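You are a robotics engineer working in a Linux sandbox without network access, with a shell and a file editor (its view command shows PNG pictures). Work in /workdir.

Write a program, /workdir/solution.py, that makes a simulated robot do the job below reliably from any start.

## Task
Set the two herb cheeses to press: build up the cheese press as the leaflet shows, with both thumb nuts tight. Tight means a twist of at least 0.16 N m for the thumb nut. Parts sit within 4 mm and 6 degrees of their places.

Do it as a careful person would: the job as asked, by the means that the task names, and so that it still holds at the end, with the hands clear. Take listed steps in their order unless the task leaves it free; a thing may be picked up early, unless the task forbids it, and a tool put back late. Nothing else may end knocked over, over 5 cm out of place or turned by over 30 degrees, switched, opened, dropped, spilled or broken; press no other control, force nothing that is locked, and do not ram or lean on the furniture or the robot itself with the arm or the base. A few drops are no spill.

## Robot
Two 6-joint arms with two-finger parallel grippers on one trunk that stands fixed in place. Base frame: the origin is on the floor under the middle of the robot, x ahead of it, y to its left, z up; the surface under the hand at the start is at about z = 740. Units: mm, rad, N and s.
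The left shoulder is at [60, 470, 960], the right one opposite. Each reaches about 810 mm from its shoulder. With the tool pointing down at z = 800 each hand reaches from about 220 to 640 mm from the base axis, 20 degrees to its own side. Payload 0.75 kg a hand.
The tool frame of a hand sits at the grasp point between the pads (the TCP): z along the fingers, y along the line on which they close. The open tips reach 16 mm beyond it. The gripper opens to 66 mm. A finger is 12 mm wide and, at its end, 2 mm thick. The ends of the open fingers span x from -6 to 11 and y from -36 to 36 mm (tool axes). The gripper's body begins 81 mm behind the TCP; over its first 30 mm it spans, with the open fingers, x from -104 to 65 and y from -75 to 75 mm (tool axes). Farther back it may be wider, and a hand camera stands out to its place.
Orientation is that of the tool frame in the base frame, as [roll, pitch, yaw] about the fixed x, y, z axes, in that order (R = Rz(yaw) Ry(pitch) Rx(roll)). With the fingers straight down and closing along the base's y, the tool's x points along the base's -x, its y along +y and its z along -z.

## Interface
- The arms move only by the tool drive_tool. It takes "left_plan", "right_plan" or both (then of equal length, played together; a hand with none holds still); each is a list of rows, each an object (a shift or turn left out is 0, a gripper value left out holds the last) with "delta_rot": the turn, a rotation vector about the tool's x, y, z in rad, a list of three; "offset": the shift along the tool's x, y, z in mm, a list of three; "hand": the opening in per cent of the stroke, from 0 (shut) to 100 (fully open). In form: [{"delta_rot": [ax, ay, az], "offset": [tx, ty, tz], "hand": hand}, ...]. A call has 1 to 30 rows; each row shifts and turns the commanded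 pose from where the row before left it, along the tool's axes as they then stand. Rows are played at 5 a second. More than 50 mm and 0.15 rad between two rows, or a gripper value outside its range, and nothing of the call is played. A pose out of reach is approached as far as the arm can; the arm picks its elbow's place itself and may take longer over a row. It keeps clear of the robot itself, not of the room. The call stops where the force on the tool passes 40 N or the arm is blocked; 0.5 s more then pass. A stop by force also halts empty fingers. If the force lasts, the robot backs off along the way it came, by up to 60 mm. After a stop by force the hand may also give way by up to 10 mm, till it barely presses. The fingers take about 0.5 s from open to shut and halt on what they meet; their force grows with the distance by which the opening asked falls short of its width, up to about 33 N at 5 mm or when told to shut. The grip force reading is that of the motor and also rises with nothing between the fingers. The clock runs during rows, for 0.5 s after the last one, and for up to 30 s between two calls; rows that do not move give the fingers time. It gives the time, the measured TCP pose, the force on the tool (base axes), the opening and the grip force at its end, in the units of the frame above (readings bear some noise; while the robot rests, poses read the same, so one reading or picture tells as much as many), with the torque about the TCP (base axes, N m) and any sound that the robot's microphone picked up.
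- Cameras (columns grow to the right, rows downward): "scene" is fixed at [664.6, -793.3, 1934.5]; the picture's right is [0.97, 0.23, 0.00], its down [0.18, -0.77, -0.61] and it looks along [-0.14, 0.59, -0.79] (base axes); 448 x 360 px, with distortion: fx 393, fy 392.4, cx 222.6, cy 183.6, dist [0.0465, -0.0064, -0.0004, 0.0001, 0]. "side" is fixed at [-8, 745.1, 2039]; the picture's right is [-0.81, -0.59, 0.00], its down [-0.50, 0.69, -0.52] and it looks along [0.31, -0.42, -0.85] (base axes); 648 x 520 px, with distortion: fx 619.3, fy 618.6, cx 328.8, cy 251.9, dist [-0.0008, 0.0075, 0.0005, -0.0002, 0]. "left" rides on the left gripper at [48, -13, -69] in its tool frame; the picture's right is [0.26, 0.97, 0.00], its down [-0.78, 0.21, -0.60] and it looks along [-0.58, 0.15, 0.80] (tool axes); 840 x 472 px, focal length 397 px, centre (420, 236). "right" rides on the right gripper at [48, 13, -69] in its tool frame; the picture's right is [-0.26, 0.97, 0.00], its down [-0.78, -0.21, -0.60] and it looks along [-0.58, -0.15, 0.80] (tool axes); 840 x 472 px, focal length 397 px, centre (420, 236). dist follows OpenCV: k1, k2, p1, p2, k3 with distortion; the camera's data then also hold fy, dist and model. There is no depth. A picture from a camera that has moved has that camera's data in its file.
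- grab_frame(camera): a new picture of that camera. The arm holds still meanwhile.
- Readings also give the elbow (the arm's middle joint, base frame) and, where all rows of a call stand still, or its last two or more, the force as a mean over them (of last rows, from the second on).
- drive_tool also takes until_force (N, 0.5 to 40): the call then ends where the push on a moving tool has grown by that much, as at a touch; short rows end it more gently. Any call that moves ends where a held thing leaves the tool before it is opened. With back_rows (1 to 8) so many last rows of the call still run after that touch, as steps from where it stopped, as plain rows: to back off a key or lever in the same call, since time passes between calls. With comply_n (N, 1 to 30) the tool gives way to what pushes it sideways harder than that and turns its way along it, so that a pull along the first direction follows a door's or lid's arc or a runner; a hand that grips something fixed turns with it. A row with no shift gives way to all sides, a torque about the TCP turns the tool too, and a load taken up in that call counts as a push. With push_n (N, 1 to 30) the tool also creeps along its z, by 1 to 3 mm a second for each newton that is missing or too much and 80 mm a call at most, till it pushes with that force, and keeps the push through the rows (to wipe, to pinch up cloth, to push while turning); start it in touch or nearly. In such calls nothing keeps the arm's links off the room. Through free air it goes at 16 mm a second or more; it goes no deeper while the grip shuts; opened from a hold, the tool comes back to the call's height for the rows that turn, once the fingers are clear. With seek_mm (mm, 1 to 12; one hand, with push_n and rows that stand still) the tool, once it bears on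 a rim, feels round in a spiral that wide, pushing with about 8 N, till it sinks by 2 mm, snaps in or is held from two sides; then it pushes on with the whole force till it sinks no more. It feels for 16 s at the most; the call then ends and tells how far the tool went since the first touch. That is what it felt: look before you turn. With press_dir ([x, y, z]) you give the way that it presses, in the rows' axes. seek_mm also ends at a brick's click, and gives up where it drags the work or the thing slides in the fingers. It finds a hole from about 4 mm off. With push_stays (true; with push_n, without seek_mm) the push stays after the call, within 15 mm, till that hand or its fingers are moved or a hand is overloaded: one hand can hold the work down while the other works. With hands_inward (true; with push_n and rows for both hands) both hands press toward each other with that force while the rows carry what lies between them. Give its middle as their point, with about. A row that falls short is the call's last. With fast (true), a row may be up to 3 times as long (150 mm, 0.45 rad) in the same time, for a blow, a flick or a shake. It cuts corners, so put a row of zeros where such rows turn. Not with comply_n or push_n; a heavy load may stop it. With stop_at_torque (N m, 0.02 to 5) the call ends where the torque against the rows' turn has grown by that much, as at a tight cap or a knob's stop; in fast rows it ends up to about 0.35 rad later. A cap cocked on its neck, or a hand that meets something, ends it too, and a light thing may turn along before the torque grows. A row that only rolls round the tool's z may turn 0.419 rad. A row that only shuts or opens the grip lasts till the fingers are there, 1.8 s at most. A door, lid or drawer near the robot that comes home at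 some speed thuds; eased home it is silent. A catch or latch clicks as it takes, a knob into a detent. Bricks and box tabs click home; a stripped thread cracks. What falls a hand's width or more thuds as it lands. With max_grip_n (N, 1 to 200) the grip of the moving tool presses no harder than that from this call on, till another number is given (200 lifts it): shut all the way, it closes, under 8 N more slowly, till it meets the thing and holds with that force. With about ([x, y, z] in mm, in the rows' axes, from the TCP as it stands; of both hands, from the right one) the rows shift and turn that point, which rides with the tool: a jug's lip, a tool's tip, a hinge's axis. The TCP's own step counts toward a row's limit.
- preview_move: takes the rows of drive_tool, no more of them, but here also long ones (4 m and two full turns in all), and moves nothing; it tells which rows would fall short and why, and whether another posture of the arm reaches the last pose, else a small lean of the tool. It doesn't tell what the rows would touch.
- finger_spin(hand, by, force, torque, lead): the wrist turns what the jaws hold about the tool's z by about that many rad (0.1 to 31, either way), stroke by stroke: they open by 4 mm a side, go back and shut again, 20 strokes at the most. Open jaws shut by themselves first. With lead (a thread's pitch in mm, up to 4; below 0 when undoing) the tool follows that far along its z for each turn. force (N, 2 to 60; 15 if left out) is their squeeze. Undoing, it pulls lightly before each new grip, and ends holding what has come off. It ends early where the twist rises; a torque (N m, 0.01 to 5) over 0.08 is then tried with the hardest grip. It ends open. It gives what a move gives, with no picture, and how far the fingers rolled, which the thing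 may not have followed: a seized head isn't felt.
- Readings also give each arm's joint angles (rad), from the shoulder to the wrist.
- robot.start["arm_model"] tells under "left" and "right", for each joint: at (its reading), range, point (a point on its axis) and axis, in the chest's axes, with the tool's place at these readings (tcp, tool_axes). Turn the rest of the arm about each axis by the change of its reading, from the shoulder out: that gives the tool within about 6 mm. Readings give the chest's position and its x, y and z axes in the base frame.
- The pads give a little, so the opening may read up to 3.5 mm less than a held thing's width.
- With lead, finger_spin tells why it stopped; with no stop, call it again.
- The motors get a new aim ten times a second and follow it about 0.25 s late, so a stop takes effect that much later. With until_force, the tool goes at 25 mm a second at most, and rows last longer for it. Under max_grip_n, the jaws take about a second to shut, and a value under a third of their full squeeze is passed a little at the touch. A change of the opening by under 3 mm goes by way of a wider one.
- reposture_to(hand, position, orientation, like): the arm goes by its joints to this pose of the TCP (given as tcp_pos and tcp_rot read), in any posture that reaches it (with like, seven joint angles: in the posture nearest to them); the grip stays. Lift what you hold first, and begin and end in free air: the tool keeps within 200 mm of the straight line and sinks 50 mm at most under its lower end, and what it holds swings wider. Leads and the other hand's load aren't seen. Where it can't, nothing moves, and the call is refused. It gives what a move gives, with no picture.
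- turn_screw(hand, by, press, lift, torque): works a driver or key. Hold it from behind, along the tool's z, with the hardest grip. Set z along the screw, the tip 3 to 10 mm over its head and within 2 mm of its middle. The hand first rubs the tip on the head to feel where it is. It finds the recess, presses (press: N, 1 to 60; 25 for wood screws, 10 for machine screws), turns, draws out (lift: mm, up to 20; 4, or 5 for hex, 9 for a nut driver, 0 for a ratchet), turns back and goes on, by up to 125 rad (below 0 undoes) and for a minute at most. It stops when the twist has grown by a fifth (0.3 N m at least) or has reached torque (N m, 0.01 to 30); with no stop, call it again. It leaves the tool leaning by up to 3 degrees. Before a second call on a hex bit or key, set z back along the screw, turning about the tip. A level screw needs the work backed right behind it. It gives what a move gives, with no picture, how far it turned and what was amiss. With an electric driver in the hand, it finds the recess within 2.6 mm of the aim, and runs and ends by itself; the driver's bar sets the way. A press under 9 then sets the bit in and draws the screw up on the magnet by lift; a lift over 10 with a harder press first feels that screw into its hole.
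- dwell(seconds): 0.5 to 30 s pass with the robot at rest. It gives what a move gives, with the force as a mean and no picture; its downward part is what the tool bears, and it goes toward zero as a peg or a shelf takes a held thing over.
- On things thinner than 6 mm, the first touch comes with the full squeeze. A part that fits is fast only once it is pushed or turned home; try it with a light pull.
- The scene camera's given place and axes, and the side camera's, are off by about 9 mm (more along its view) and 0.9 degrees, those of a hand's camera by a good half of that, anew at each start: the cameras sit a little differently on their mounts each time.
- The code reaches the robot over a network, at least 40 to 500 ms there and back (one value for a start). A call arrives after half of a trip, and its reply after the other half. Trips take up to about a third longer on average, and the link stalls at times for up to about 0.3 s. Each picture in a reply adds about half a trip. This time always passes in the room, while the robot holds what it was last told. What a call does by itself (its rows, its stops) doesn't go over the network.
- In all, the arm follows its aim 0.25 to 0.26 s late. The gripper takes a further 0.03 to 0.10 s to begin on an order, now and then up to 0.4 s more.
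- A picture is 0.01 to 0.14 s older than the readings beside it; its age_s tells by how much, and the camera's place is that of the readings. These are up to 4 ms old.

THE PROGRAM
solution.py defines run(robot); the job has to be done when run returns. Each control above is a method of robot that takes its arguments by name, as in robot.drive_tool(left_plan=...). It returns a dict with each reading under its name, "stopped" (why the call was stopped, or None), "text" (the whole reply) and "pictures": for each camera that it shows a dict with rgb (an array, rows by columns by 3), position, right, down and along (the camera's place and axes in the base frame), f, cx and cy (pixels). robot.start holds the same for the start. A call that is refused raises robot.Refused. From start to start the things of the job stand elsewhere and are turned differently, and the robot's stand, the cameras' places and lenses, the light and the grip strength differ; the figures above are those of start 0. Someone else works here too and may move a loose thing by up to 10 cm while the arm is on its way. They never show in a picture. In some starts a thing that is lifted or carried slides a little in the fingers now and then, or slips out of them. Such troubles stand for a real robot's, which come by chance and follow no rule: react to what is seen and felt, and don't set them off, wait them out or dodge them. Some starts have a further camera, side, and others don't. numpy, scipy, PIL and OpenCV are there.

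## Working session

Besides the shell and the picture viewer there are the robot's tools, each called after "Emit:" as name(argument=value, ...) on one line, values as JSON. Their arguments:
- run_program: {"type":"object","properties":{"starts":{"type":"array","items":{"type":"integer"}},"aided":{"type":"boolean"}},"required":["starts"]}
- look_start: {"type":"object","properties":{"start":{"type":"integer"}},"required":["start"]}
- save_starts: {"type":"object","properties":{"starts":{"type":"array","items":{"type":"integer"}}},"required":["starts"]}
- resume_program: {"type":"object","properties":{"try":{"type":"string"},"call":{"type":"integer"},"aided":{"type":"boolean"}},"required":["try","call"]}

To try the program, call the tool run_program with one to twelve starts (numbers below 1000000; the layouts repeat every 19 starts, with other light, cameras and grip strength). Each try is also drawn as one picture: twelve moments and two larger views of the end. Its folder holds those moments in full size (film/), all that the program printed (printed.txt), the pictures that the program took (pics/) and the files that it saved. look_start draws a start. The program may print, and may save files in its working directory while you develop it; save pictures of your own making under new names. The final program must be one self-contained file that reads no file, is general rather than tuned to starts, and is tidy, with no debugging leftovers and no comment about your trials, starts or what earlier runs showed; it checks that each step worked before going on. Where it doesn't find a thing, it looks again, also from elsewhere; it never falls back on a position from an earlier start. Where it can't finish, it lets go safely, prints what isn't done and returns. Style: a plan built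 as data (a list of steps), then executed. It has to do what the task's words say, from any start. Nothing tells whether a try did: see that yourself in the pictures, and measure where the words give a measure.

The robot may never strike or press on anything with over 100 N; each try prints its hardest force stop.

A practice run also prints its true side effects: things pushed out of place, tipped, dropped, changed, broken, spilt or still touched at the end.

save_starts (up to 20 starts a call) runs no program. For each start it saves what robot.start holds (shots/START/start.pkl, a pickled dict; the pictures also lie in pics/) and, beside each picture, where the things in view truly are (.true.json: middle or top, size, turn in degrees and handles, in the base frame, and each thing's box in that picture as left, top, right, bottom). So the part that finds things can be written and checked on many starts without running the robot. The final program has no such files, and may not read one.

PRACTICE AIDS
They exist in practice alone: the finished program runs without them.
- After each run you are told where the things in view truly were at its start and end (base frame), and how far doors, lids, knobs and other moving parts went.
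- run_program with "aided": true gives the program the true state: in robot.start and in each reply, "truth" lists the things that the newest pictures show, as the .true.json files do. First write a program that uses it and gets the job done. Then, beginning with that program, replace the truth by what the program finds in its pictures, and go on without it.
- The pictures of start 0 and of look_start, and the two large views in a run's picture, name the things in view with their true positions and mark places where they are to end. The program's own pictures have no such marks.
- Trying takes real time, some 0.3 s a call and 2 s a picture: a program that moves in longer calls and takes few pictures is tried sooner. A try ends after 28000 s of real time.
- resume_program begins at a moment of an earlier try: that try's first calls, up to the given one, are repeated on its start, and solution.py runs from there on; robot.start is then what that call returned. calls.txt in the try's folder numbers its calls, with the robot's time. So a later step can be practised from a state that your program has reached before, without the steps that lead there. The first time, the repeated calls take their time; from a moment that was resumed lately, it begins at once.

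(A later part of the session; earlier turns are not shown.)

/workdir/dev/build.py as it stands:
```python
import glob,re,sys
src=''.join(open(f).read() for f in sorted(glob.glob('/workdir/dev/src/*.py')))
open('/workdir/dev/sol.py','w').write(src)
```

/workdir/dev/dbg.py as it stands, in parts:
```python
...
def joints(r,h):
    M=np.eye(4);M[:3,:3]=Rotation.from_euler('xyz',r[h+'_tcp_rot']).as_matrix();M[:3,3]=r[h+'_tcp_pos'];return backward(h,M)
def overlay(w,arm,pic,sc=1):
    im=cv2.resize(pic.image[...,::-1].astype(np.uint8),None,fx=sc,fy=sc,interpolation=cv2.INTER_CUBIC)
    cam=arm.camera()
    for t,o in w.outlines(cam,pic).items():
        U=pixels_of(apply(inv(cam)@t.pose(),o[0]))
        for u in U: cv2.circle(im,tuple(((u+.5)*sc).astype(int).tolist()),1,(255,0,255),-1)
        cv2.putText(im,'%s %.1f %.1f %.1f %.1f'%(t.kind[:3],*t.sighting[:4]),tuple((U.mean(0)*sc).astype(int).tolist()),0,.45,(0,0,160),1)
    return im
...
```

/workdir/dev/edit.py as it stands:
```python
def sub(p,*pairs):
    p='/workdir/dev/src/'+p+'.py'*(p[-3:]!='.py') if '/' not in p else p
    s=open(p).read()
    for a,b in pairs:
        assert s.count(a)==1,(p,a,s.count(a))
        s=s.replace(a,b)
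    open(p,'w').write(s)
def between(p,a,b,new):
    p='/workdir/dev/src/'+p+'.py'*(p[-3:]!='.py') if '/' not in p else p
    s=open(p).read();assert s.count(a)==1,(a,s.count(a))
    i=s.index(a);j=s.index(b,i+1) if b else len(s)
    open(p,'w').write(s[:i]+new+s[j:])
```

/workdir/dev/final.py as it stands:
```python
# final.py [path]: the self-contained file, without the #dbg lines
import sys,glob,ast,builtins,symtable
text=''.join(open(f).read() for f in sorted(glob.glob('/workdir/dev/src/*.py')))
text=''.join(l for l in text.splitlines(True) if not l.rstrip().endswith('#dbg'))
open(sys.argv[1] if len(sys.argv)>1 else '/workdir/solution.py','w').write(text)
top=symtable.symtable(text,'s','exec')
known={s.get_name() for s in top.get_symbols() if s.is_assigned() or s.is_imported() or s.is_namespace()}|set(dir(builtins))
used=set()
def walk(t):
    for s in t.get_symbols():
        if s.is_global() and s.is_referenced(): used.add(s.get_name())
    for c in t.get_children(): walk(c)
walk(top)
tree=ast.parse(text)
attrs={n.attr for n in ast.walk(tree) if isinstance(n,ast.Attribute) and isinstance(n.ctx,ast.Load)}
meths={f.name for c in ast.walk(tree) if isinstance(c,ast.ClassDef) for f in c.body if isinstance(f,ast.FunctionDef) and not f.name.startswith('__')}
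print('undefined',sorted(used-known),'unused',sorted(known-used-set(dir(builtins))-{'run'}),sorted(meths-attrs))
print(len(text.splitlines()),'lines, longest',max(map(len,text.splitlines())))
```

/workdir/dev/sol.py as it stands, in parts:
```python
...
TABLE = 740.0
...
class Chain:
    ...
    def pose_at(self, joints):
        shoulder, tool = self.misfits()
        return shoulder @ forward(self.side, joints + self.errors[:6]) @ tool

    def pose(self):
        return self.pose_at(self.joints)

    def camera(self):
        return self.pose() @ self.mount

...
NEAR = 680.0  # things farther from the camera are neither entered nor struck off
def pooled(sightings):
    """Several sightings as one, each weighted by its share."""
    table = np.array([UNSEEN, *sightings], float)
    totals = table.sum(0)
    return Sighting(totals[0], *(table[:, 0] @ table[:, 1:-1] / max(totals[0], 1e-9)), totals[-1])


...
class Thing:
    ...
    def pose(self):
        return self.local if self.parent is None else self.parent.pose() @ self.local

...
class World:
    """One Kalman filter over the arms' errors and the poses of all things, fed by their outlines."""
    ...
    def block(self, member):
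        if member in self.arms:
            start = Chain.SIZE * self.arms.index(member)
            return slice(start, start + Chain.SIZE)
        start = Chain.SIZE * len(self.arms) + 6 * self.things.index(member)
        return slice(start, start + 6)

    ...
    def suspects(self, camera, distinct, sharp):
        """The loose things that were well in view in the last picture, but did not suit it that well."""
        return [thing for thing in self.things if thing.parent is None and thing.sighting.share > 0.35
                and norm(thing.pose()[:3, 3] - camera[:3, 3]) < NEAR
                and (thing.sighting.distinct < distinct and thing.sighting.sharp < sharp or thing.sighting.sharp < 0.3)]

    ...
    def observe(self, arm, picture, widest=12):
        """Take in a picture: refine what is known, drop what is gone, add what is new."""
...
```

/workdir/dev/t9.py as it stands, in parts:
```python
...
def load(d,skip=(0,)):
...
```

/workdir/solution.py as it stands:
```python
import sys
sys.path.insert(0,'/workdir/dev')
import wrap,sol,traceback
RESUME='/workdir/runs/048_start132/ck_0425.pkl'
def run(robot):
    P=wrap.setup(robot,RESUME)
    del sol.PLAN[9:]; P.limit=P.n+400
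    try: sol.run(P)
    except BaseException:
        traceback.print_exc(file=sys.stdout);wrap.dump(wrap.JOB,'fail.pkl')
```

```bash
cd /workdir/runs/048_start130; python - <<'E'
import pickle,glob
for f in sorted(glob.glob('tr_*.pkl')):
    n=int(f[3:7])
    if 780<n<1060:
        T=pickle.load(open(f,'rb'))
        print(n,[(x['name'],x['centre'],x['yaw']) for x in T if 'base' in x['name']])
E
awk '$1>=849 && $1<=874' trace.txt | cut -c1-200; sed -n 849,875p calls.txt | cut -c1-200
```

```text
791 [('cheese press base', [446.0, -102.0, 830.0], 11.0)]
796 [('cheese press base', [446.0, -102.0, 830.0], 11.0)]
800 [('cheese press base', [446.0, -102.0, 830.0], 11.0)]
803 [('cheese press base', [446.0, -102.0, 830.0], 11.0)]
808 [('cheese press base', [446.0, -102.0, 830.0], 11.0)]
821 [('cheese press base', [446.0, -102.0, 830.0], 11.0)]
828 [('cheese press base', [446.0, -102.0, 830.0], 11.0)]
842 [('cheese press base', [446.0, -102.0, 830.0], 11.0)]
847 [('cheese press base', [446.0, -102.0, 830.0], 11.0)]
849 [('cheese press base', [446.0, -102.0, 830.0], 11.0)]
853 [('cheese press base', [446.0, -102.0, 830.0], 11.0)]
859 [('cheese press base', [446.0, -102.0, 830.0], 11.0)]
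873 [('cheese press base', [446.0, -102.0, 830.0], 11.0)]
880 [('cheese press base', [446.0, -102.0, 830.0], 11.0)]
891 [('cheese press base', [446.0, -102.0, 830.0], 11.0)]
894 [('cheese press base', [446.0, -102.0, 830.0], 11.0)]
901 [('cheese press base', [446.0, -102.0, 830.0], 11.0)]
916 [('cheese press base', [446.0, -102.0, 830.0], 11.0)]
919 [('cheese press base', [446.0, -102.0, 830.0], 11.0)]
927 [('cheese press base', [446.0, -102.0, 830.0], 11.0)]
952 [('cheese press base', [446.0, -104.0, 830.0], 10.0)]
979 [('cheese press base', [446.0, -108.0, 830.0], 8.0)]
982 [('cheese press base', [446.0, -108.0, 830.0], 8.0)]
989 [('cheese press base', [446.0, -108.0, 830.0], 8.0)]
1010 [('cheese press base', [446.0, -108.0, 830.0], 8.0)]
1029 [('cheese press base', [444.0, -111.0, 830.0], 7.0)]
1032 [('cheese press base', [444.0, -111.0, 830.0], 7.0)]
1047 [('cheese press base', [444.0, -111.0, 830.0], 7.0)]
1050 [('cheese press base', [444.0, -111.0, 830.0], 7.0)]
1053 [('cheese press base', [444.0, -111.0, 830.0], 7.0)]
849 seat sighting=(1.89 0.82 0.92 0.92 30.00) error=[-0.26 -1.10 0.14] home=[-105.26 -1.10 128.14]
849 step name=fit the second spring t=1402.30 cpu=137.85 wall=976.10
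849 plan arm=right cost=6.70 direct=True tilt=31.00 slant=(0 0 0) at=[520.74 -373.26 740.09] lie=0.17 grip=((0 0 14) 0 17.40 0 False)
853 hover sighting=(0.81 0.86 1.00 0.91 29.40) moved=[0.03 -0.16 0.00]
854 lower height=26.69 astray=3.04 force=[-5.00 -0.30 0.40]
855 lower height=13.22 astray=2.76 force=[1.20 0.30 0.40]
856 lower height=5.05 astray=1.00 force=[0.10 0.80 1.30]
857 lower height=2.36 astray=0.23 force=[0.20 0.00 0.30]
858 lower height=0.26 astray=0.32 force=[0.60 -0.30 0.40]
859 hover sighting=(1.00 0.82 1.00 0.95 33.40) moved=[-0.15 -0.02 0.00]
859 lower height=34.97 astray=0.63 force=[0.60 -0.30 0.40]
860 lower height=32.87 astray=0.56 force=[1.00 0.20 1.70]
861 lower height=30.77 astray=0.26 force=[0.10 1.10 1.80]
862 lower height=27.69 astray=0.49 force=[0.20 -0.50 0.70]
863 lower height=23.98 astray=0.45 force=[0.80 0.00 0.20]
864 lower height=20.50 astray=0.40 force=[0.40 -0.80 0.80]
865 lower height=17.10 astray=0.37 force=[0.30 0.30 0.50]
866 lower height=11.21 astray=0.48 force=[1.00 0.90 1.40]
867 lower height=4.32 astray=1.03 force=[0.40 0.50 1.20]
868 lower height=1.33 astray=1.14 force=[0.00 0.70 1.00]
869 lower height=-0.98 astray=1.52 force=[0.20 0.10 1.60]
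869 down short=-0.98
870 shut opening=17.40
871 lift moved=[-4.61 0.09 19.63] flip=[2.90 -32.04 -1.56 -0.29 -0.77 8.49] way=[-0.05 -24.25 3.57 0.05 19.87 5.70]
873 truth kind=spring err=[-2.72 4.36 0.64] yaw=0.00 tilt=(1.00 1.26) inhand=[0.00 5.07 6.54] base=True
873 held sighting=(0.70 0.84 0.89 0.89 19.20) at=[10.26 -0.03 22.12] axis=[-0.51 0.00 -0.86] press=(0.06 0.00 0.50 0.14 -12.60)
873 lower height=15.96 astray=1.29 force=[3.60 2.90 -0.20]
874 lower height=5.03 astray=2.76 force=[4.80 4.40 0.50]
849 1402.5 s grab_frame
850 1410.9 s drive_tool
851 1413.8 s drive_tool
852 1414.6 s reposture_to
853 1414.8 s grab_frame
854 1416.8 s drive_tool
855 1417.8 s drive_tool
856 1418.7 s drive_tool
857 1419.6 s drive_tool
858 1420.4 s drive_tool
859 1420.6 s grab_frame
860 1422.0 s drive_tool
861 1422.9 s drive_tool
862 1423.7 s drive_tool
863 1424.6 s drive_tool
864 1425.5 s drive_tool
865 1426.4 s drive_tool
866 1427.2 s drive_tool
867 1428.1 s drive_tool
868 1429.0 s drive_tool
869 1429.8 s drive_tool
870 1431.1 s drive_tool
871 1432.6 s drive_tool
872 1439.4 s drive_tool
873 1439.6 s grab_frame
874 1440.9 s drive_tool
875 1441.8 s drive_tool
```

```bash
cd /workdir/dev; python build.py; cat rl.py; OMP_NUM_THREADS=1 python - <<'E'
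from rl import *
np.set_printoptions(precision=2,suppress=True,linewidth=200)
d='/workdir/runs/048_start130'
prev=None
for n in (821,842,847,849,853,859,873,880,891,894,1047,1050,1053):
    _,job=pickle.load(open(d+'/look_%04d.pkl'%n,'rb'))
    arm=[a for a in job.arms if a.side==job.dbg[0]][0]
    r=job.arms[1]
    if n==873: q=r.joints.copy()
    print(n,arm.side,np.degrees(arm.joints),'| err',np.degrees(r.errors[:6]),r.errors[6:9],r.errors[12:15],r.errors[18:21],'base',job.parts['base'].pose()[:3,3])
for n in (821,842,847,849,853,859,873,880,891,894,1047,1050,1053,1111,1152):
    try: _,job=pickle.load(open(d+'/look_%04d.pkl'%n,'rb'))
    except Exception as e: continue
    r=job.arms[1]
    print(n,(np.linalg.inv(job.parts['base'].pose())@r.pose_at(q))[:3,3])
E
```

```text
# replay a look offline: rl.py run call -> returns job, arm, picture
from dbg import *
import os
def rundir(r): return glob.glob('/workdir/runs/%03d_start*'%int(r))[0] if str(r).isdigit() else glob.glob('/workdir/runs/%s'%r)[0]
def load(r,n):
    d=rundir(r);n=int(n)
    _,job=pickle.load(open(d+'/look_%04d.pkl'%n,'rb'))
    upgrade(job)
    side,q,op,tint,widest=job.dbg
    arm=[a for a in job.arms if a.side==side][0]
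    rgb=cv2.imread(d+'/raw_%04d.png'%n)[...,::-1]
    pic=Picture(rgb,q,op,tint);pic.mask_fingers(arm.mount)
    return job,arm,pic,widest
sol.trace=lambda *a,**k:None
821 right [50.4  19.75 78.59  0.86 82.85  0.93] | err [ 0.11  0.33  0.43 -0.45 -0.91  1.55] [-1.62 -2.05  1.56] [ 0.36 -0.04 -0.19] [-0.1  -0.11  0.  ] base [ 444.93 -104.32  740.12]
842 right [50.27 23.98 87.93  1.28 69.57  0.46] | err [ 0.11  0.33  0.43 -0.45 -0.91  1.56] [-1.62 -2.06  1.57] [ 0.36 -0.04 -0.2 ] [ 0.11  0.1  -0.07] base [ 444.99 -104.76  740.12]
847 right [50.18 20.79 78.78  1.33 82.83  0.42] | err [ 0.11  0.33  0.43 -0.45 -0.91  1.56] [-1.62 -2.06  1.57] [ 0.36 -0.04 -0.2 ] [0.14 0.11 0.17] base [ 445.09 -104.68  740.12]
849 right [46.69 19.68 65.2  10.94 96.06 90.84] | err [ 0.11  0.33  0.43 -0.45 -0.91  1.56] [-1.62 -2.06  1.55] [ 0.36 -0.04 -0.21] [ 0.07 -0.14 -0.17] base [ 444.95 -104.56  740.12]
853 right [   5.1    52.17   56.15   16.67   97.04 -149.88] | err [ 0.11  0.33  0.43 -0.45 -0.91  1.56] [-1.62 -2.07  1.54] [ 0.35 -0.04 -0.22] [-0.2  -0.03 -0.06] base [ 445.   -104.48  740.12]
859 right [   5.1    54.74   56.94   16.52   94.9  -150.63] | err [ 0.11  0.34  0.42 -0.45 -0.9   1.53] [-1.64 -2.09  1.49] [ 0.36 -0.03 -0.25] [0.19 0.24 0.13] base [ 445.06 -104.5   740.11]
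873 right [38.07 36.88 56.79  2.74 57.34 -4.75] | err [ 0.11  0.34  0.42 -0.45 -0.9   1.54] [-1.62 -2.08  1.44] [ 0.37 -0.03 -0.29] [ 0.24  0.12 -0.  ] base [ 443.38 -100.81  740.12]
880 right [38.17 36.06 61.82  2.35 51.71 -4.44] | err [ 0.11  0.34  0.42 -0.45 -0.9   1.54] [-1.62 -2.08  1.44] [ 0.37 -0.04 -0.29] [ 0.01 -0.04 -0.  ] base [ 443.29 -100.63  740.11]
891 right [38.41 37.19 62.07  2.49 49.31 -4.47] | err [ 0.11  0.34  0.41 -0.45 -0.9   1.53] [-1.63 -2.06  1.38] [ 0.38 -0.03 -0.35] [ 0.37 -0.19  0.09] base [ 443.82 -100.11  740.12]
894 right [38.39 35.9  58.64  2.4  54.66 -4.31] | err [ 0.11  0.34  0.41 -0.45 -0.9   1.52] [-1.63 -2.06  1.38] [ 0.38 -0.03 -0.35] [ 0.35 -0.17  0.07] base [443.91 -99.86 740.12]
1047 right [ 56.14  50.48  58.29 -25.89  44.15  47.19] | err [ 0.1   0.34  0.41 -0.45 -0.9   1.52] [-1.64 -2.04  1.36] [ 0.39 -0.04 -0.37] [0.01 0.06 0.04] base [444.34 -98.55 740.12]
1050 right [  47.97    8.46   80.1   -10.21   69.5  -153.83] | err [ 0.1   0.34  0.41 -0.45 -0.9   1.53] [-1.64 -2.03  1.35] [ 0.39 -0.04 -0.37] [ 0.01 -0.07 -0.12] base [444.34 -98.26 740.11]
1053 right [  52.23   55.     49.     -6.17   54.83 -163.66] | err [ 0.1   0.34  0.41 -0.45 -0.89  1.57] [-1.65 -2.02  1.27] [ 0.39 -0.05 -0.41] [-0.16 -0.17 -0.08] base [ 443.79 -112.81  740.1 ]
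821 [102.96   4.61 230.33]
842 [102.69   5.23 230.29]
847 [102.65   5.28 230.07]
849 [102.81   4.6  230.39]
853 [102.94   4.76 230.44]
859 [102.52   4.89 230.06]
873 [103.42  -1.73 230.15]
880 [103.71  -2.13 230.26]
891 [102.88  -3.17 229.98]
894 [102.73  -3.54 230.01]
1047 [102.25  -0.09 230.19]
1050 [102.22  -0.46 230.34]
1053 [104.5   20.08 230.38]
1111 [104.46  20.57 229.88]
1152 [104.27  20.9  230.17]
```

```bash
cd /workdir/dev; OMP_NUM_THREADS=1 python - <<'E'
from rl import *
np.set_printoptions(precision=2,suppress=True,linewidth=200)
job,arm,pic,w=load('048_start130',859)
W=job.world
of=sol.World.fit
def f(s,a,p,w):
    of(s,a,p,w)
    b=job.parts['base']
    print(w,b.pose()[:3,3],np.array(b.sighting),np.array(sol.pooled([p.sighting for p in job.parts.values()])),np.sqrt(np.diag(s.covariance)[s.block(b)])*[1,1,1,57,57,57])
sol.World.fit=f
W.observe(arm,pic,w)
cv2.imwrite('/workdir/view/a.png',overlay(W,arm,pic))
E
```

```text
26 [ 445.04 -104.51  740.11] [  0.4    0.22   0.97   0.78 -13.8 ] [  0.71   0.39   0.89   0.69 -18.1 ] [1.17 1.06 0.17 0.03 0.05 0.23]
36 [ 443.38 -100.81  740.12] [ 0.4   0.6   0.99  0.78 12.2 ] [0.71 0.58 0.89 0.69 3.85] [1.23 1.2  0.17 0.03 0.05 0.36]
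36 [ 443.38 -100.81  740.12] [ 0.4   0.6   0.99  0.78 12.2 ] [0.71 0.58 0.89 0.69 3.85] [1.23 1.2  0.17 0.03 0.05 0.36]
```

View /workdir/view/a.png

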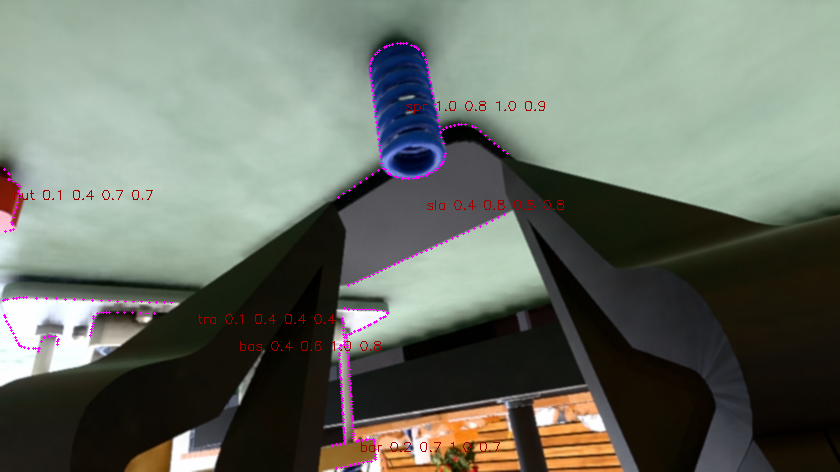

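```bash
cd /workdir/dev; python - <<'E'
import sys
sys.path.insert(0,'/workdir/dev')
from edit import *
sub('d_world',
('''        """The loose things that were well in view in the last picture, but did not suit it that well."""
        return [thing for thing in self.things if thing.parent is None and thing.sighting.share > 0.35
                and norm(thing.pose()[:3, 3] - camera[:3, 3]) < NEAR
''','''        """The loose things that the last picture showed well, and not at a grazing angle, but that did not suit it."""
        return [thing for thing in self.things if thing.parent is None and thing.sighting.share > 0.35
                and norm(thing.pose()[:3, 3] - camera[:3, 3]) < min(NEAR, 2.6 * (camera[2, 3] - TABLE))
'''))
E
python build.py; OMP_NUM_THREADS=1 python - <<'E'
from rl import *
np.set_printoptions(precision=2,suppress=True,linewidth=200)
for n in (853,859):
  job,arm,pic,w=load('048_start130',n)
  W=job.world
  W.observe(arm,pic,w)
  b=job.parts['base'];c=arm.camera()[:3,3]
  print(b.pose()[:3,3],np.linalg.norm(c-b.pose()[:3,3]),c[2]-740)
E
python final.py
```

```text
[ 445.06 -104.5   740.11] 377.03139714970683 125.91359813274653
[ 445.03 -104.5   740.12] 367.8989608339474 97.53184702966041
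undefined [] unused ['RING_X'] []
2352 lines, longest 125
```

Emit:
run_program(starts=[140,141,142,143,144,145,146,147,148,149,150,151])

```text
start 140: the program ran to its end; ended at 2415 s after 1304 calls; force stops 0; side effects: none; picture: runs/050_start140/film.png
truly, at the start (base frame, mm): cheese press base middle [516.0, -60.0, 830.0], turned -86.0 degrees; whey tray middle [361.0, 275.0, 751.0], turned 166.0 degrees; draining grid middle [536.0, 234.0, 757.0], turned -104.0 degrees; pressing bar middle [624.0, -285.0, 748.0], turned -87.0 degrees; cheese mould middle [658.0, 197.0, 770.0], turned -160.0 degrees; herb cheese middle [431.0, -323.0, 771.0], turned 112.0 degrees; wooden follower middle [767.0, -441.0, 760.0], turned 108.0 degrees; press spring middle [413.0, -427.0, 758.0], turned -179.0 degrees; brass washer middle [564.0, -541.0, 743.0], turned 69.0 degrees; cheese mould middle [547.0, 433.0, 770.0], turned 47.0 degrees; herb cheese middle [376.0, -60.0, 763.0], turned -13.0 degrees; wooden follower middle [447.0, -508.0, 760.0], turned -8.0 degrees; press spring middle [705.0, -322.0, 758.0], turned -50.0 degrees; brass washer middle [563.0, -411.0, 743.0], turned 132.0 degrees; thumb nut middle [527.0, -303.0, 749.0], turned 67.0 degrees; thumb nut middle [344.0, -496.0, 749.0], turned -36.0 degrees
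truly, at the end (base frame, mm): cheese press base middle [516.0, -59.0, 830.0], turned -85.0 degrees; whey tray middle [517.0, -60.0, 764.0], turned 95.0 degrees; draining grid middle [517.0, -60.0, 774.0], turned 95.0 degrees; pressing bar middle [517.0, -58.0, 860.0], turned -85.0 degrees; cheese mould middle [513.0, -17.0, 792.0], turned 175.0 degrees; herb cheese middle [518.0, -103.0, 789.0], turned 129.0 degrees; wooden follower middle [512.0, -17.0, 832.0], turned 155.0 degrees; press spring middle [525.0, -164.0, 886.0], turned 177.0 degrees; brass washer middle [508.0, 46.0, 907.0], turned 25.0 degrees; cheese mould middle [520.0, -102.0, 792.0], turned -104.0 degrees; herb cheese middle [513.0, -16.0, 789.0], turned -28.0 degrees; wooden follower middle [518.0, -102.0, 832.0], turned -82.0 degrees; press spring middle [507.0, 44.0, 886.0], turned -33.0 degrees; brass washer middle [524.0, -164.0, 907.0], turned 158.0 degrees; thumb nut middle [524.0, -164.0, 920.0], turned 89.0 degrees; thumb nut middle [507.0, 45.0, 920.0], turned -127.0 degrees
The first nut is tight: 0.26 N m beyond its free run.
The second nut is tight: 0.24 N m beyond its free run.
The cheeses are set to press.

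start 141: the program ran to its end; ended at 1721 s after 1105 calls; force stops 0; side effects: none; picture: runs/050_start141/film.png
truly, at the start (base frame, mm): cheese press base middle [373.0, -13.0, 830.0], turned 47.0 degrees; whey tray middle [359.0, 313.0, 751.0], turned 4.0 degrees; draining grid middle [600.0, 244.0, 757.0], turned 16.0 degrees; pressing bar middle [671.0, -429.0, 748.0], turned -173.0 degrees; cheese mould middle [373.0, 441.0, 770.0], turned -70.0 degrees; herb cheese middle [492.0, -454.0, 763.0], turned -14.0 degrees; wooden follower middle [557.0, -176.0, 760.0], turned -84.0 degrees; press spring middle [534.0, -237.0, 758.0], turned 129.0 degrees; brass washer middle [535.0, -561.0, 743.0], turned 26.0 degrees; cheese mould middle [607.0, 397.0, 770.0], turned -58.0 degrees; herb cheese middle [605.0, -537.0, 763.0], turned 178.0 degrees; wooden follower middle [613.0, -76.0, 760.0], turned -156.0 degrees; press spring middle [574.0, -343.0, 758.0], turned 113.0 degrees; brass washer middle [348.0, -349.0, 743.0], turned -177.0 degrees; thumb nut middle [297.0, -468.0, 749.0], turned 162.0 degrees; thumb nut middle [608.0, -255.0, 749.0], turned 62.0 degrees
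truly, at the end (base frame, mm): cheese press base middle [372.0, -13.0, 830.0], turned 48.0 degrees; whey tray middle [373.0, -14.0, 764.0], turned -132.0 degrees; draining grid middle [374.0, -14.0, 774.0], turned 47.0 degrees; pressing bar middle [372.0, -12.0, 860.0], turned -133.0 degrees; cheese mould middle [344.0, -45.0, 792.0], turned -153.0 degrees; herb cheese middle [345.0, -46.0, 789.0], turned 72.0 degrees; wooden follower middle [343.0, -45.0, 832.0], turned -115.0 degrees; press spring middle [443.0, 64.0, 886.0], turned 73.0 degrees; brass washer middle [302.0, -90.0, 907.0], turned 96.0 degrees; cheese mould middle [402.0, 18.0, 792.0], turned -49.0 degrees; herb cheese middle [403.0, 18.0, 789.0], turned -111.0 degrees; wooden follower middle [401.0, 18.0, 832.0], turned -137.0 degrees; press spring middle [302.0, -92.0, 886.0], turned 164.0 degrees; brass washer middle [443.0, 64.0, 907.0], turned 48.0 degrees; thumb nut middle [301.0, -91.0, 920.0], turned -123.0 degrees; thumb nut middle [443.0, 64.0, 920.0], turned 76.0 degrees
The first nut is tight: 0.25 N m beyond its free run.
The second nut is tight: 0.24 N m beyond its free run.
The cheeses are set to press.

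start 142: the program ran to its end; ended at 1797 s after 1128 calls; force stops 0; side effects: none; picture: runs/050_start142/film.png
truly, at the start (base frame, mm): cheese press base middle [383.0, -60.0, 830.0], turned 8.0 degrees; whey tray middle [347.0, 130.0, 751.0], turned 47.0 degrees; draining grid middle [650.0, 312.0, 757.0], turned -84.0 degrees; pressing bar middle [634.0, -321.0, 748.0], turned -90.0 degrees; cheese mould middle [602.0, 132.0, 770.0], turned 103.0 degrees; herb cheese middle [631.0, 18.0, 763.0], turned -77.0 degrees; wooden follower middle [314.0, -356.0, 760.0], turned -93.0 degrees; press spring middle [534.0, -342.0, 758.0], turned -88.0 degrees; brass washer middle [578.0, -373.0, 743.0], turned 90.0 degrees; cheese mould middle [400.0, 411.0, 770.0], turned -82.0 degrees; herb cheese middle [537.0, -244.0, 763.0], turned 106.0 degrees; wooden follower middle [704.0, -484.0, 760.0], turned 61.0 degrees; press spring middle [371.0, -382.0, 758.0], turned -114.0 degrees; brass washer middle [705.0, -347.0, 743.0], turned 55.0 degrees; thumb nut middle [541.0, -466.0, 749.0], turned -86.0 degrees; thumb nut middle [457.0, -495.0, 749.0], turned -62.0 degrees
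truly, at the end (base frame, mm): cheese press base middle [382.0, -63.0, 830.0], turned 9.0 degrees; whey tray middle [383.0, -63.0, 764.0], turned 9.0 degrees; draining grid middle [383.0, -64.0, 774.0], turned -171.0 degrees; pressing bar middle [383.0, -62.0, 860.0], turned -171.0 degrees; cheese mould middle [341.0, -70.0, 792.0], turned 23.0 degrees; herb cheese middle [424.0, -56.0, 789.0], turned -118.0 degrees; wooden follower middle [341.0, -69.0, 832.0], turned -66.0 degrees; press spring middle [485.0, -46.0, 886.0], turned -61.0 degrees; brass washer middle [278.0, -79.0, 907.0], turned 137.0 degrees; cheese mould middle [425.0, -57.0, 792.0], turned 48.0 degrees; herb cheese middle [339.0, -69.0, 789.0], turned 135.0 degrees; wooden follower middle [425.0, -56.0, 832.0], turned 112.0 degrees; press spring middle [278.0, -79.0, 886.0], turned -72.0 degrees; brass washer middle [486.0, -47.0, 907.0], turned 59.0 degrees; thumb nut middle [486.0, -47.0, 920.0], turned -44.0 degrees; thumb nut middle [279.0, -79.0, 920.0], turned 10.0 degrees
Setback while trying to fit the second washer: the right arm stopped short (stopped in row 9 (right hand): the held thing left the tool; the commanded pose is now the measured one)
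The first nut is tight: 0.24 N m beyond its free run.
The second nut is tight: 0.27 N m beyond its free run.
The cheeses are set to press.

start 143: the program ran to its end; ended at 1999 s after 1215 calls; force stops 0; side effects: none; picture: runs/050_start143/film.png
truly, at the start (base frame, mm): cheese press base middle [363.0, -53.0, 830.0], turned 179.0 degrees; whey tray middle [506.0, 149.0, 751.0], turned -90.0 degrees; draining grid middle [654.0, 50.0, 757.0], turned -58.0 degrees; pressing bar middle [622.0, -462.0, 748.0], turned -89.0 degrees; cheese mould middle [377.0, 174.0, 770.0], turned 108.0 degrees; herb cheese middle [715.0, -128.0, 763.0], turned -147.0 degrees; wooden follower middle [658.0, -254.0, 760.0], turned -77.0 degrees; press spring middle [719.0, -291.0, 758.0], turned 10.0 degrees; brass washer middle [436.0, -542.0, 743.0], turned -25.0 degrees; cheese mould middle [678.0, 389.0, 770.0], turned -37.0 degrees; herb cheese middle [462.0, -188.0, 763.0], turned -106.0 degrees; wooden follower middle [615.0, -125.0, 760.0], turned 75.0 degrees; press spring middle [429.0, -592.0, 758.0], turned 2.0 degrees; brass washer middle [533.0, -469.0, 743.0], turned -82.0 degrees; thumb nut middle [651.0, -645.0, 749.0], turned 71.0 degrees; thumb nut middle [307.0, -249.0, 749.0], turned 48.0 degrees
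truly, at the end (base frame, mm): cheese press base middle [363.0, -54.0, 830.0], turned 179.0 degrees; whey tray middle [364.0, -53.0, 764.0], turned -1.0 degrees; draining grid middle [364.0, -52.0, 774.0], turned -1.0 degrees; pressing bar middle [363.0, -54.0, 860.0], turned 179.0 degrees; cheese mould middle [321.0, -52.0, 792.0], turned 13.0 degrees; herb cheese middle [320.0, -50.0, 789.0], turned -34.0 degrees; wooden follower middle [407.0, -53.0, 832.0], turned -48.0 degrees; press spring middle [259.0, -53.0, 886.0], turned 65.0 degrees; brass washer middle [258.0, -52.0, 907.0], turned 51.0 degrees; cheese mould middle [406.0, -53.0, 792.0], turned -65.0 degrees; herb cheese middle [407.0, -53.0, 789.0], turned -25.0 degrees; wooden follower middle [322.0, -52.0, 832.0], turned 109.0 degrees; press spring middle [467.0, -55.0, 886.0], turned -80.0 degrees; brass washer middle [467.0, -56.0, 907.0], turned -53.0 degrees; thumb nut middle [468.0, -56.0, 920.0], turned 142.0 degrees; thumb nut middle [258.0, -52.0, 920.0], turned 80.0 degrees
Setback while trying to fit the bar: the bar is not where it was
The first nut is tight: 0.24 N m beyond its free run.
The second nut is tight: 0.29 N m beyond its free run.
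The cheeses are set to press.

start 144: the program ran to its end; ended at 1980 s after 1136 calls; force stops 0; side effects: none; picture: runs/050_start144/film.png
truly, at the start (base frame, mm): cheese press base middle [356.0, -46.0, 830.0], turned -87.0 degrees; whey tray middle [404.0, 235.0, 751.0], turned -96.0 degrees; draining grid middle [583.0, 191.0, 757.0], turned 3.0 degrees; pressing bar middle [655.0, -302.0, 748.0], turned 91.0 degrees; cheese mould middle [585.0, 357.0, 770.0], turned 177.0 degrees; herb cheese middle [658.0, -98.0, 763.0], turned 74.0 degrees; wooden follower middle [487.0, 16.0, 760.0], turned 140.0 degrees; press spring middle [348.0, -323.0, 758.0], turned 91.0 degrees; brass washer middle [279.0, -378.0, 743.0], turned -150.0 degrees; cheese mould middle [462.0, 439.0, 770.0], turned 60.0 degrees; herb cheese middle [550.0, -272.0, 763.0], turned 175.0 degrees; wooden follower middle [532.0, -544.0, 760.0], turned -180.0 degrees; press spring middle [471.0, -154.0, 758.0], turned 37.0 degrees; brass washer middle [549.0, -463.0, 743.0], turned -7.0 degrees; thumb nut middle [532.0, -102.0, 749.0], turned -152.0 degrees; thumb nut middle [530.0, -396.0, 749.0], turned 90.0 degrees
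truly, at the end (base frame, mm): cheese press base middle [356.0, -46.0, 830.0], turned -87.0 degrees; whey tray middle [356.0, -47.0, 764.0], turned -86.0 degrees; draining grid middle [357.0, -47.0, 774.0], turned 94.0 degrees; pressing bar middle [357.0, -47.0, 860.0], turned 93.0 degrees; cheese mould middle [359.0, -89.0, 792.0], turned 131.0 degrees; herb cheese middle [353.0, -6.0, 789.0], turned 62.0 degrees; wooden follower middle [353.0, -4.0, 832.0], turned 139.0 degrees; press spring middle [351.0, 58.0, 886.0], turned -91.0 degrees; brass washer middle [350.0, 60.0, 907.0], turned 32.0 degrees; cheese mould middle [354.0, -5.0, 792.0], turned 129.0 degrees; herb cheese middle [359.0, -88.0, 789.0], turned -161.0 degrees; wooden follower middle [359.0, -88.0, 832.0], turned -134.0 degrees; press spring middle [361.0, -150.0, 886.0], turned 47.0 degrees; brass washer middle [361.0, -150.0, 907.0], turned 35.0 degrees; thumb nut middle [350.0, 59.0, 920.0], turned -139.0 degrees; thumb nut middle [362.0, -151.0, 920.0], turned 128.0 degrees
Setback while trying to fit the bar: the right arm stopped short (stopped in row 9 (right hand): the held thing left the tool; the commanded pose is now the measured one)
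The first nut is tight: 0.25 N m beyond its free run.
The second nut is tight: 0.29 N m beyond its free run.
The cheeses are set to press.

start 145: the program ran to its end; ended at 2458 s after 1339 calls; force stops 0; side effects: none; picture: runs/050_start145/film.png
truly, at the start (base frame, mm): cheese press base middle [499.0, -37.0, 830.0], turned -88.0 degrees; whey tray middle [325.0, 241.0, 751.0], turned -107.0 degrees; draining grid middle [644.0, 235.0, 757.0], turned 170.0 degrees; pressing bar middle [625.0, -279.0, 748.0], turned -83.0 degrees; cheese mould middle [502.0, 186.0, 770.0], turned -31.0 degrees; herb cheese middle [640.0, -95.0, 763.0], turned 53.0 degrees; wooden follower middle [546.0, -222.0, 760.0], turned -104.0 degrees; press spring middle [581.0, -457.0, 758.0], turned 149.0 degrees; brass washer middle [433.0, -435.0, 743.0], turned 131.0 degrees; cheese mould middle [567.0, 371.0, 770.0], turned -112.0 degrees; herb cheese middle [368.0, 69.0, 763.0], turned -16.0 degrees; wooden follower middle [327.0, -512.0, 760.0], turned -138.0 degrees; press spring middle [557.0, -353.0, 758.0], turned -140.0 degrees; brass washer middle [612.0, -577.0, 743.0], turned 145.0 degrees; thumb nut middle [340.0, -378.0, 749.0], turned 103.0 degrees; thumb nut middle [632.0, -473.0, 749.0], turned -77.0 degrees
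truly, at the end (base frame, mm): cheese press base middle [498.0, -33.0, 830.0], turned -86.0 degrees; whey tray middle [499.0, -34.0, 764.0], turned -86.0 degrees; draining grid middle [497.0, -33.0, 774.0], turned 94.0 degrees; pressing bar middle [498.0, -32.0, 860.0], turned -86.0 degrees; cheese mould middle [495.0, 10.0, 792.0], turned 98.0 degrees; herb cheese middle [494.0, 11.0, 789.0], turned 50.0 degrees; wooden follower middle [502.0, -75.0, 832.0], turned -143.0 degrees; press spring middle [505.0, -139.0, 886.0], turned 179.0 degrees; brass washer middle [492.0, 72.0, 907.0], turned -46.0 degrees; cheese mould middle [500.0, -75.0, 792.0], turned -53.0 degrees; herb cheese middle [499.0, -75.0, 789.0], turned -78.0 degrees; wooden follower middle [496.0, 11.0, 832.0], turned 91.0 degrees; press spring middle [491.0, 71.0, 886.0], turned 156.0 degrees; brass washer middle [506.0, -138.0, 907.0], turned -156.0 degrees; thumb nut middle [491.0, 72.0, 920.0], turned -104.0 degrees; thumb nut middle [505.0, -138.0, 920.0], turned -48.0 degrees
Setback while trying to fit the tray: the left arm stopped short (stopped in row 1 (left hand): the held thing left the tool; the commanded pose is now the measured one)
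Setback while trying to fit the second washer: the washer is not where it was
The first nut is tight: 0.26 N m beyond its free run.
The second nut is tight: 0.24 N m beyond its free run.
The cheeses are set to press.

start 146: the program ran to its end; ended at 2653 s after 1370 calls; force stops 0; side effects: none; picture: runs/050_start146/film.png
truly, at the start (base frame, mm): cheese press base middle [415.0, 44.0, 830.0], turned 152.0 degrees; whey tray middle [397.0, 260.0, 751.0], turned -38.0 degrees; draining grid middle [614.0, 289.0, 757.0], turned 41.0 degrees; pressing bar middle [598.0, -297.0, 748.0], turned -93.0 degrees; cheese mould middle [449.0, 462.0, 770.0], turned -39.0 degrees; herb cheese middle [698.0, -385.0, 763.0], turned -107.0 degrees; wooden follower middle [363.0, -156.0, 760.0], turned -26.0 degrees; press spring middle [492.0, -359.0, 758.0], turned 117.0 degrees; brass washer middle [618.0, -105.0, 743.0], turned 167.0 degrees; cheese mould middle [671.0, 477.0, 770.0], turned 156.0 degrees; herb cheese middle [473.0, -435.0, 763.0], turned -30.0 degrees; wooden follower middle [531.0, -278.0, 760.0], turned -1.0 degrees; press spring middle [570.0, -142.0, 758.0], turned -150.0 degrees; brass washer middle [322.0, -332.0, 743.0], turned -24.0 degrees; thumb nut middle [321.0, -441.0, 749.0], turned 58.0 degrees; thumb nut middle [559.0, -534.0, 749.0], turned -56.0 degrees
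truly, at the end (base frame, mm): cheese press base middle [416.0, 43.0, 830.0], turned 152.0 degrees; whey tray middle [416.0, 43.0, 764.0], turned -28.0 degrees; draining grid middle [417.0, 42.0, 774.0], turned -29.0 degrees; pressing bar middle [417.0, 43.0, 860.0], turned -28.0 degrees; cheese mould middle [454.0, 21.0, 792.0], turned -107.0 degrees; herb cheese middle [378.0, 64.0, 789.0], turned -38.0 degrees; wooden follower middle [378.0, 63.0, 832.0], turned -156.0 degrees; press spring middle [322.0, 92.0, 886.0], turned 22.0 degrees; brass washer middle [508.0, -6.0, 907.0], turned 179.0 degrees; cheese mould middle [379.0, 64.0, 792.0], turned -6.0 degrees; herb cheese middle [455.0, 22.0, 789.0], turned -173.0 degrees; wooden follower middle [454.0, 22.0, 832.0], turned 26.0 degrees; press spring middle [508.0, -7.0, 886.0], turned -135.0 degrees; brass washer middle [323.0, 93.0, 907.0], turned -145.0 degrees; thumb nut middle [508.0, -6.0, 920.0], turned -54.0 degrees; thumb nut middle [323.0, 92.0, 920.0], turned -98.0 degrees
Setback while trying to fit the tray: the tray sits askew
Setback while trying to fit the tray: the tray sits askew
Setback while trying to fit the second nut: the nut is not where it was
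The first nut is tight: 0.25 N m beyond its free run.
The second nut is tight: 0.26 N m beyond its free run.
The cheeses are set to press.

start 147: the program ran to its end; ended at 2046 s after 1161 calls; force stops 0; side effects: none; picture: runs/050_start147/film.png
truly, at the start (base frame, mm): cheese press base middle [497.0, -17.0, 830.0], turned -94.0 degrees; whey tray middle [341.0, 217.0, 751.0], turned -81.0 degrees; draining grid middle [658.0, 172.0, 757.0], turned 92.0 degrees; pressing bar middle [686.0, -440.0, 748.0], turned -2.0 degrees; cheese mould middle [572.0, 414.0, 770.0], turned -35.0 degrees; herb cheese middle [321.0, -349.0, 763.0], turned 146.0 degrees; wooden follower middle [661.0, -254.0, 760.0], turned 162.0 degrees; press spring middle [272.0, -136.0, 758.0], turned -90.0 degrees; brass washer middle [317.0, -492.0, 743.0], turned -69.0 degrees; cheese mould middle [463.0, 320.0, 770.0], turned -17.0 degrees; herb cheese middle [375.0, -47.0, 763.0], turned 126.0 degrees; wooden follower middle [559.0, -575.0, 760.0], turned 73.0 degrees; press spring middle [277.0, -497.0, 758.0], turned 2.0 degrees; brass washer middle [565.0, -275.0, 743.0], turned 150.0 degrees; thumb nut middle [639.0, -106.0, 749.0], turned 96.0 degrees; thumb nut middle [464.0, -456.0, 749.0], turned 121.0 degrees
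truly, at the end (base frame, mm): cheese press base middle [496.0, -17.0, 830.0], turned -94.0 degrees; whey tray middle [496.0, -16.0, 764.0], turned 86.0 degrees; draining grid middle [495.0, -15.0, 774.0], turned 86.0 degrees; pressing bar middle [497.0, -18.0, 860.0], turned 86.0 degrees; cheese mould middle [498.0, 27.0, 792.0], turned -141.0 degrees; herb cheese middle [492.0, -57.0, 789.0], turned 0.0 degrees; wooden follower middle [499.0, 26.0, 832.0], turned -169.0 degrees; press spring middle [490.0, -121.0, 886.0], turned -137.0 degrees; brass washer middle [504.0, 88.0, 907.0], turned 176.0 degrees; cheese mould middle [493.0, -59.0, 792.0], turned 135.0 degrees; herb cheese middle [498.0, 29.0, 789.0], turned 174.0 degrees; wooden follower middle [493.0, -59.0, 832.0], turned -76.0 degrees; press spring middle [503.0, 87.0, 886.0], turned -130.0 degrees; brass washer middle [489.0, -121.0, 907.0], turned 161.0 degrees; thumb nut middle [503.0, 88.0, 920.0], turned 81.0 degrees; thumb nut middle [489.0, -122.0, 920.0], turned 169.0 degrees
Setback while trying to fit the tray: the tray has turned too far in the fingers
The first nut is tight: 0.26 N m beyond its free run.
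The second nut is tight: 0.27 N m beyond its free run.
The cheeses are set to press.

start 148: the program ran to its end; ended at 2198 s after 1290 calls; force stops 0; side effects: none; picture: runs/050_start148/film.png
truly, at the start (base frame, mm): cheese press base middle [402.0, 43.0, 830.0], turned 171.0 degrees; whey tray middle [445.0, 196.0, 751.0], turned 8.0 degrees; draining grid middle [628.0, 214.0, 757.0], turned -100.0 degrees; pressing bar middle [735.0, -383.0, 748.0], turned -115.0 degrees; cheese mould middle [539.0, 427.0, 770.0], turned -105.0 degrees; herb cheese middle [643.0, 11.0, 763.0], turned 124.0 degrees; wooden follower middle [507.0, -101.0, 760.0], turned 117.0 degrees; press spring middle [424.0, -408.0, 758.0], turned -128.0 degrees; brass washer middle [607.0, -352.0, 743.0], turned -130.0 degrees; cheese mould middle [426.0, 361.0, 770.0], turned -86.0 degrees; herb cheese middle [293.0, -154.0, 763.0], turned -175.0 degrees; wooden follower middle [538.0, -280.0, 760.0], turned 96.0 degrees; press spring middle [662.0, -199.0, 758.0], turned -92.0 degrees; brass washer middle [374.0, -335.0, 743.0], turned -118.0 degrees; thumb nut middle [288.0, -427.0, 749.0], turned 20.0 degrees; thumb nut middle [499.0, -519.0, 749.0], turned -80.0 degrees
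truly, at the end (base frame, mm): cheese press base middle [402.0, 46.0, 830.0], turned 171.0 degrees; whey tray middle [402.0, 45.0, 764.0], turned 170.0 degrees; draining grid middle [403.0, 45.0, 774.0], turned 170.0 degrees; pressing bar middle [402.0, 47.0, 860.0], turned 171.0 degrees; cheese mould middle [360.0, 53.0, 792.0], turned -124.0 degrees; herb cheese middle [360.0, 52.0, 789.0], turned 17.0 degrees; wooden follower middle [444.0, 38.0, 832.0], turned 129.0 degrees; press spring middle [298.0, 64.0, 886.0], turned 87.0 degrees; brass washer middle [298.0, 64.0, 907.0], turned -73.0 degrees; cheese mould middle [444.0, 38.0, 792.0], turned 74.0 degrees; herb cheese middle [444.0, 38.0, 789.0], turned -2.0 degrees; wooden follower middle [359.0, 53.0, 832.0], turned 152.0 degrees; press spring middle [506.0, 30.0, 886.0], turned -69.0 degrees; brass washer middle [506.0, 30.0, 907.0], turned 102.0 degrees; thumb nut middle [505.0, 29.0, 920.0], turned -98.0 degrees; thumb nut middle [298.0, 63.0, 920.0], turned -169.0 degrees
Setback while trying to fit the first mould: the mould is not where it was
Setback while trying to fit the second cheese: the left arm stopped short (stopped in row 12 (left hand): the held thing left the tool; the commanded pose is now the measured one)
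The first nut is tight: 0.24 N m beyond its free run.
The second nut is tight: 0.24 N m beyond its free run.
The cheeses are set to press.

start 149: the program ran to its end; ended at 2090 s after 1216 calls; force stops 0; side effects: none; picture: runs/050_start149/film.png
truly, at the start (base frame, mm): cheese press base middle [446.0, -102.0, 830.0], turned 11.0 degrees; whey tray middle [472.0, 146.0, 751.0], turned 129.0 degrees; draining grid middle [723.0, 253.0, 757.0], turned 20.0 degrees; pressing bar middle [736.0, -345.0, 748.0], turned 13.0 degrees; cheese mould middle [613.0, 83.0, 770.0], turned 94.0 degrees; herb cheese middle [355.0, -312.0, 763.0], turned 145.0 degrees; wooden follower middle [289.0, -489.0, 760.0], turned -83.0 degrees; press spring middle [572.0, -525.0, 758.0], turned 135.0 degrees; brass washer middle [300.0, -387.0, 743.0], turned -86.0 degrees; cheese mould middle [565.0, 416.0, 770.0], turned -38.0 degrees; herb cheese middle [510.0, -279.0, 767.0], turned 105.0 degrees; wooden follower middle [629.0, -3.0, 760.0], turned 107.0 degrees; press spring middle [521.0, -370.0, 758.0], turned -1.0 degrees; brass washer middle [630.0, -478.0, 743.0], turned 67.0 degrees; thumb nut middle [601.0, -241.0, 749.0], turned -31.0 degrees; thumb nut middle [519.0, -483.0, 749.0], turned -51.0 degrees
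truly, at the end (base frame, mm): cheese press base middle [447.0, -103.0, 830.0], turned 11.0 degrees; whey tray middle [447.0, -103.0, 764.0], turned 10.0 degrees; draining grid middle [447.0, -102.0, 774.0], turned 10.0 degrees; pressing bar middle [446.0, -103.0, 860.0], turned 11.0 degrees; cheese mould middle [488.0, -95.0, 792.0], turned 56.0 degrees; herb cheese middle [406.0, -110.0, 789.0], turned -175.0 degrees; wooden follower middle [405.0, -111.0, 832.0], turned -13.0 degrees; press spring middle [344.0, -121.0, 886.0], turned -167.0 degrees; brass washer middle [344.0, -122.0, 907.0], turned -53.0 degrees; cheese mould middle [405.0, -110.0, 792.0], turned 142.0 degrees; herb cheese middle [488.0, -93.0, 789.0], turned 146.0 degrees; wooden follower middle [489.0, -94.0, 832.0], turned 78.0 degrees; press spring middle [550.0, -83.0, 886.0], turned -120.0 degrees; brass washer middle [550.0, -83.0, 907.0], turned 111.0 degrees; thumb nut middle [550.0, -83.0, 920.0], turned -3.0 degrees; thumb nut middle [343.0, -122.0, 920.0], turned 4.0 degrees
The first nut is tight: 0.26 N m beyond its free run.
The second nut is tight: 0.25 N m beyond its free run.
The cheeses are set to press.

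start 150: the program ran to its end; ended at 1968 s after 1202 calls; force stops 0; side effects: none; picture: runs/050_start150/film.png
truly, at the start (base frame, mm): cheese press base middle [403.0, 104.0, 830.0], turned 119.0 degrees; whey tray middle [370.0, 356.0, 751.0], turned 153.0 degrees; draining grid middle [659.0, 305.0, 757.0], turned 161.0 degrees; pressing bar middle [672.0, -266.0, 748.0], turned 94.0 degrees; cheese mould middle [614.0, 456.0, 770.0], turned -96.0 degrees; herb cheese middle [559.0, -252.0, 767.0], turned -126.0 degrees; wooden follower middle [588.0, 124.0, 760.0], turned -56.0 degrees; press spring middle [546.0, -331.0, 758.0], turned -3.0 degrees; brass washer middle [597.0, -361.0, 743.0], turned 67.0 degrees; cheese mould middle [682.0, 549.0, 770.0], turned 19.0 degrees; herb cheese middle [394.0, -246.0, 763.0], turned 103.0 degrees; wooden follower middle [624.0, 18.0, 760.0], turned 70.0 degrees; press spring middle [521.0, -377.0, 758.0], turned -63.0 degrees; brass washer middle [621.0, -106.0, 743.0], turned 109.0 degrees; thumb nut middle [298.0, -76.0, 749.0], turned -82.0 degrees; thumb nut middle [489.0, -428.0, 749.0], turned -18.0 degrees
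truly, at the end (base frame, mm): cheese press base middle [403.0, 104.0, 830.0], turned 119.0 degrees; whey tray middle [404.0, 103.0, 764.0], turned 119.0 degrees; draining grid middle [404.0, 104.0, 774.0], turned 119.0 degrees; pressing bar middle [403.0, 103.0, 860.0], turned 119.0 degrees; cheese mould middle [425.0, 67.0, 792.0], turned -103.0 degrees; herb cheese middle [426.0, 66.0, 789.0], turned -41.0 degrees; wooden follower middle [424.0, 66.0, 832.0], turned -74.0 degrees; press spring middle [454.0, 11.0, 886.0], turned 144.0 degrees; brass washer middle [453.0, 12.0, 907.0], turned 105.0 degrees; cheese mould middle [383.0, 141.0, 792.0], turned 119.0 degrees; herb cheese middle [384.0, 141.0, 789.0], turned -49.0 degrees; wooden follower middle [383.0, 142.0, 832.0], turned -69.0 degrees; press spring middle [352.0, 196.0, 886.0], turned 107.0 degrees; brass washer middle [353.0, 195.0, 907.0], turned 151.0 degrees; thumb nut middle [453.0, 12.0, 920.0], turned -59.0 degrees; thumb nut middle [353.0, 196.0, 920.0], turned -156.0 degrees
The first nut is tight: 0.24 N m beyond its free run.
The second nut is tight: 0.24 N m beyond its free run.
The cheeses are set to press.

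start 151: the program ran to its end; ended at 2105 s after 1228 calls; force stops 0; side effects: none; picture: runs/050_start151/film.png
truly, at the start (base frame, mm): cheese press base middle [396.0, 92.0, 830.0], turned -49.0 degrees; whey tray middle [370.0, 441.0, 751.0], turned 132.0 degrees; draining grid middle [601.0, 178.0, 757.0], turned -91.0 degrees; pressing bar middle [635.0, -230.0, 748.0], turned -92.0 degrees; cheese mould middle [677.0, 367.0, 770.0], turned -50.0 degrees; herb cheese middle [460.0, -483.0, 763.0], turned -131.0 degrees; wooden follower middle [722.0, -283.0, 760.0], turned 8.0 degrees; press spring middle [538.0, -469.0, 758.0], turned -38.0 degrees; brass washer middle [526.0, -148.0, 743.0], turned -132.0 degrees; cheese mould middle [363.0, 279.0, 770.0], turned 2.0 degrees; herb cheese middle [360.0, -301.0, 763.0], turned 159.0 degrees; wooden follower middle [292.0, -117.0, 760.0], turned -91.0 degrees; press spring middle [577.0, -102.0, 758.0], turned -15.0 degrees; brass washer middle [537.0, -283.0, 743.0], turned 23.0 degrees; thumb nut middle [689.0, -419.0, 749.0], turned -76.0 degrees; thumb nut middle [332.0, -202.0, 749.0], turned 47.0 degrees
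truly, at the end (base frame, mm): cheese press base middle [397.0, 93.0, 830.0], turned -49.0 degrees; whey tray middle [398.0, 93.0, 764.0], turned 132.0 degrees; draining grid middle [397.0, 93.0, 774.0], turned -48.0 degrees; pressing bar middle [397.0, 92.0, 860.0], turned 132.0 degrees; cheese mould middle [369.0, 124.0, 792.0], turned 62.0 degrees; herb cheese middle [368.0, 126.0, 789.0], turned 133.0 degrees; wooden follower middle [369.0, 124.0, 832.0], turned 51.0 degrees; press spring middle [329.0, 171.0, 886.0], turned -75.0 degrees; brass washer middle [328.0, 171.0, 907.0], turned -172.0 degrees; cheese mould middle [425.0, 62.0, 792.0], turned 22.0 degrees; herb cheese middle [424.0, 61.0, 789.0], turned -6.0 degrees; wooden follower middle [426.0, 61.0, 832.0], turned -65.0 degrees; press spring middle [468.0, 14.0, 886.0], turned 3.0 degrees; brass washer middle [467.0, 15.0, 907.0], turned -52.0 degrees; thumb nut middle [467.0, 14.0, 920.0], turned -21.0 degrees; thumb nut middle [328.0, 172.0, 920.0], turned -105.0 degrees
The first nut is tight: 0.26 N m beyond its free run.
The second nut is tight: 0.26 N m beyond its free run.
The cheeses are set to press.
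```

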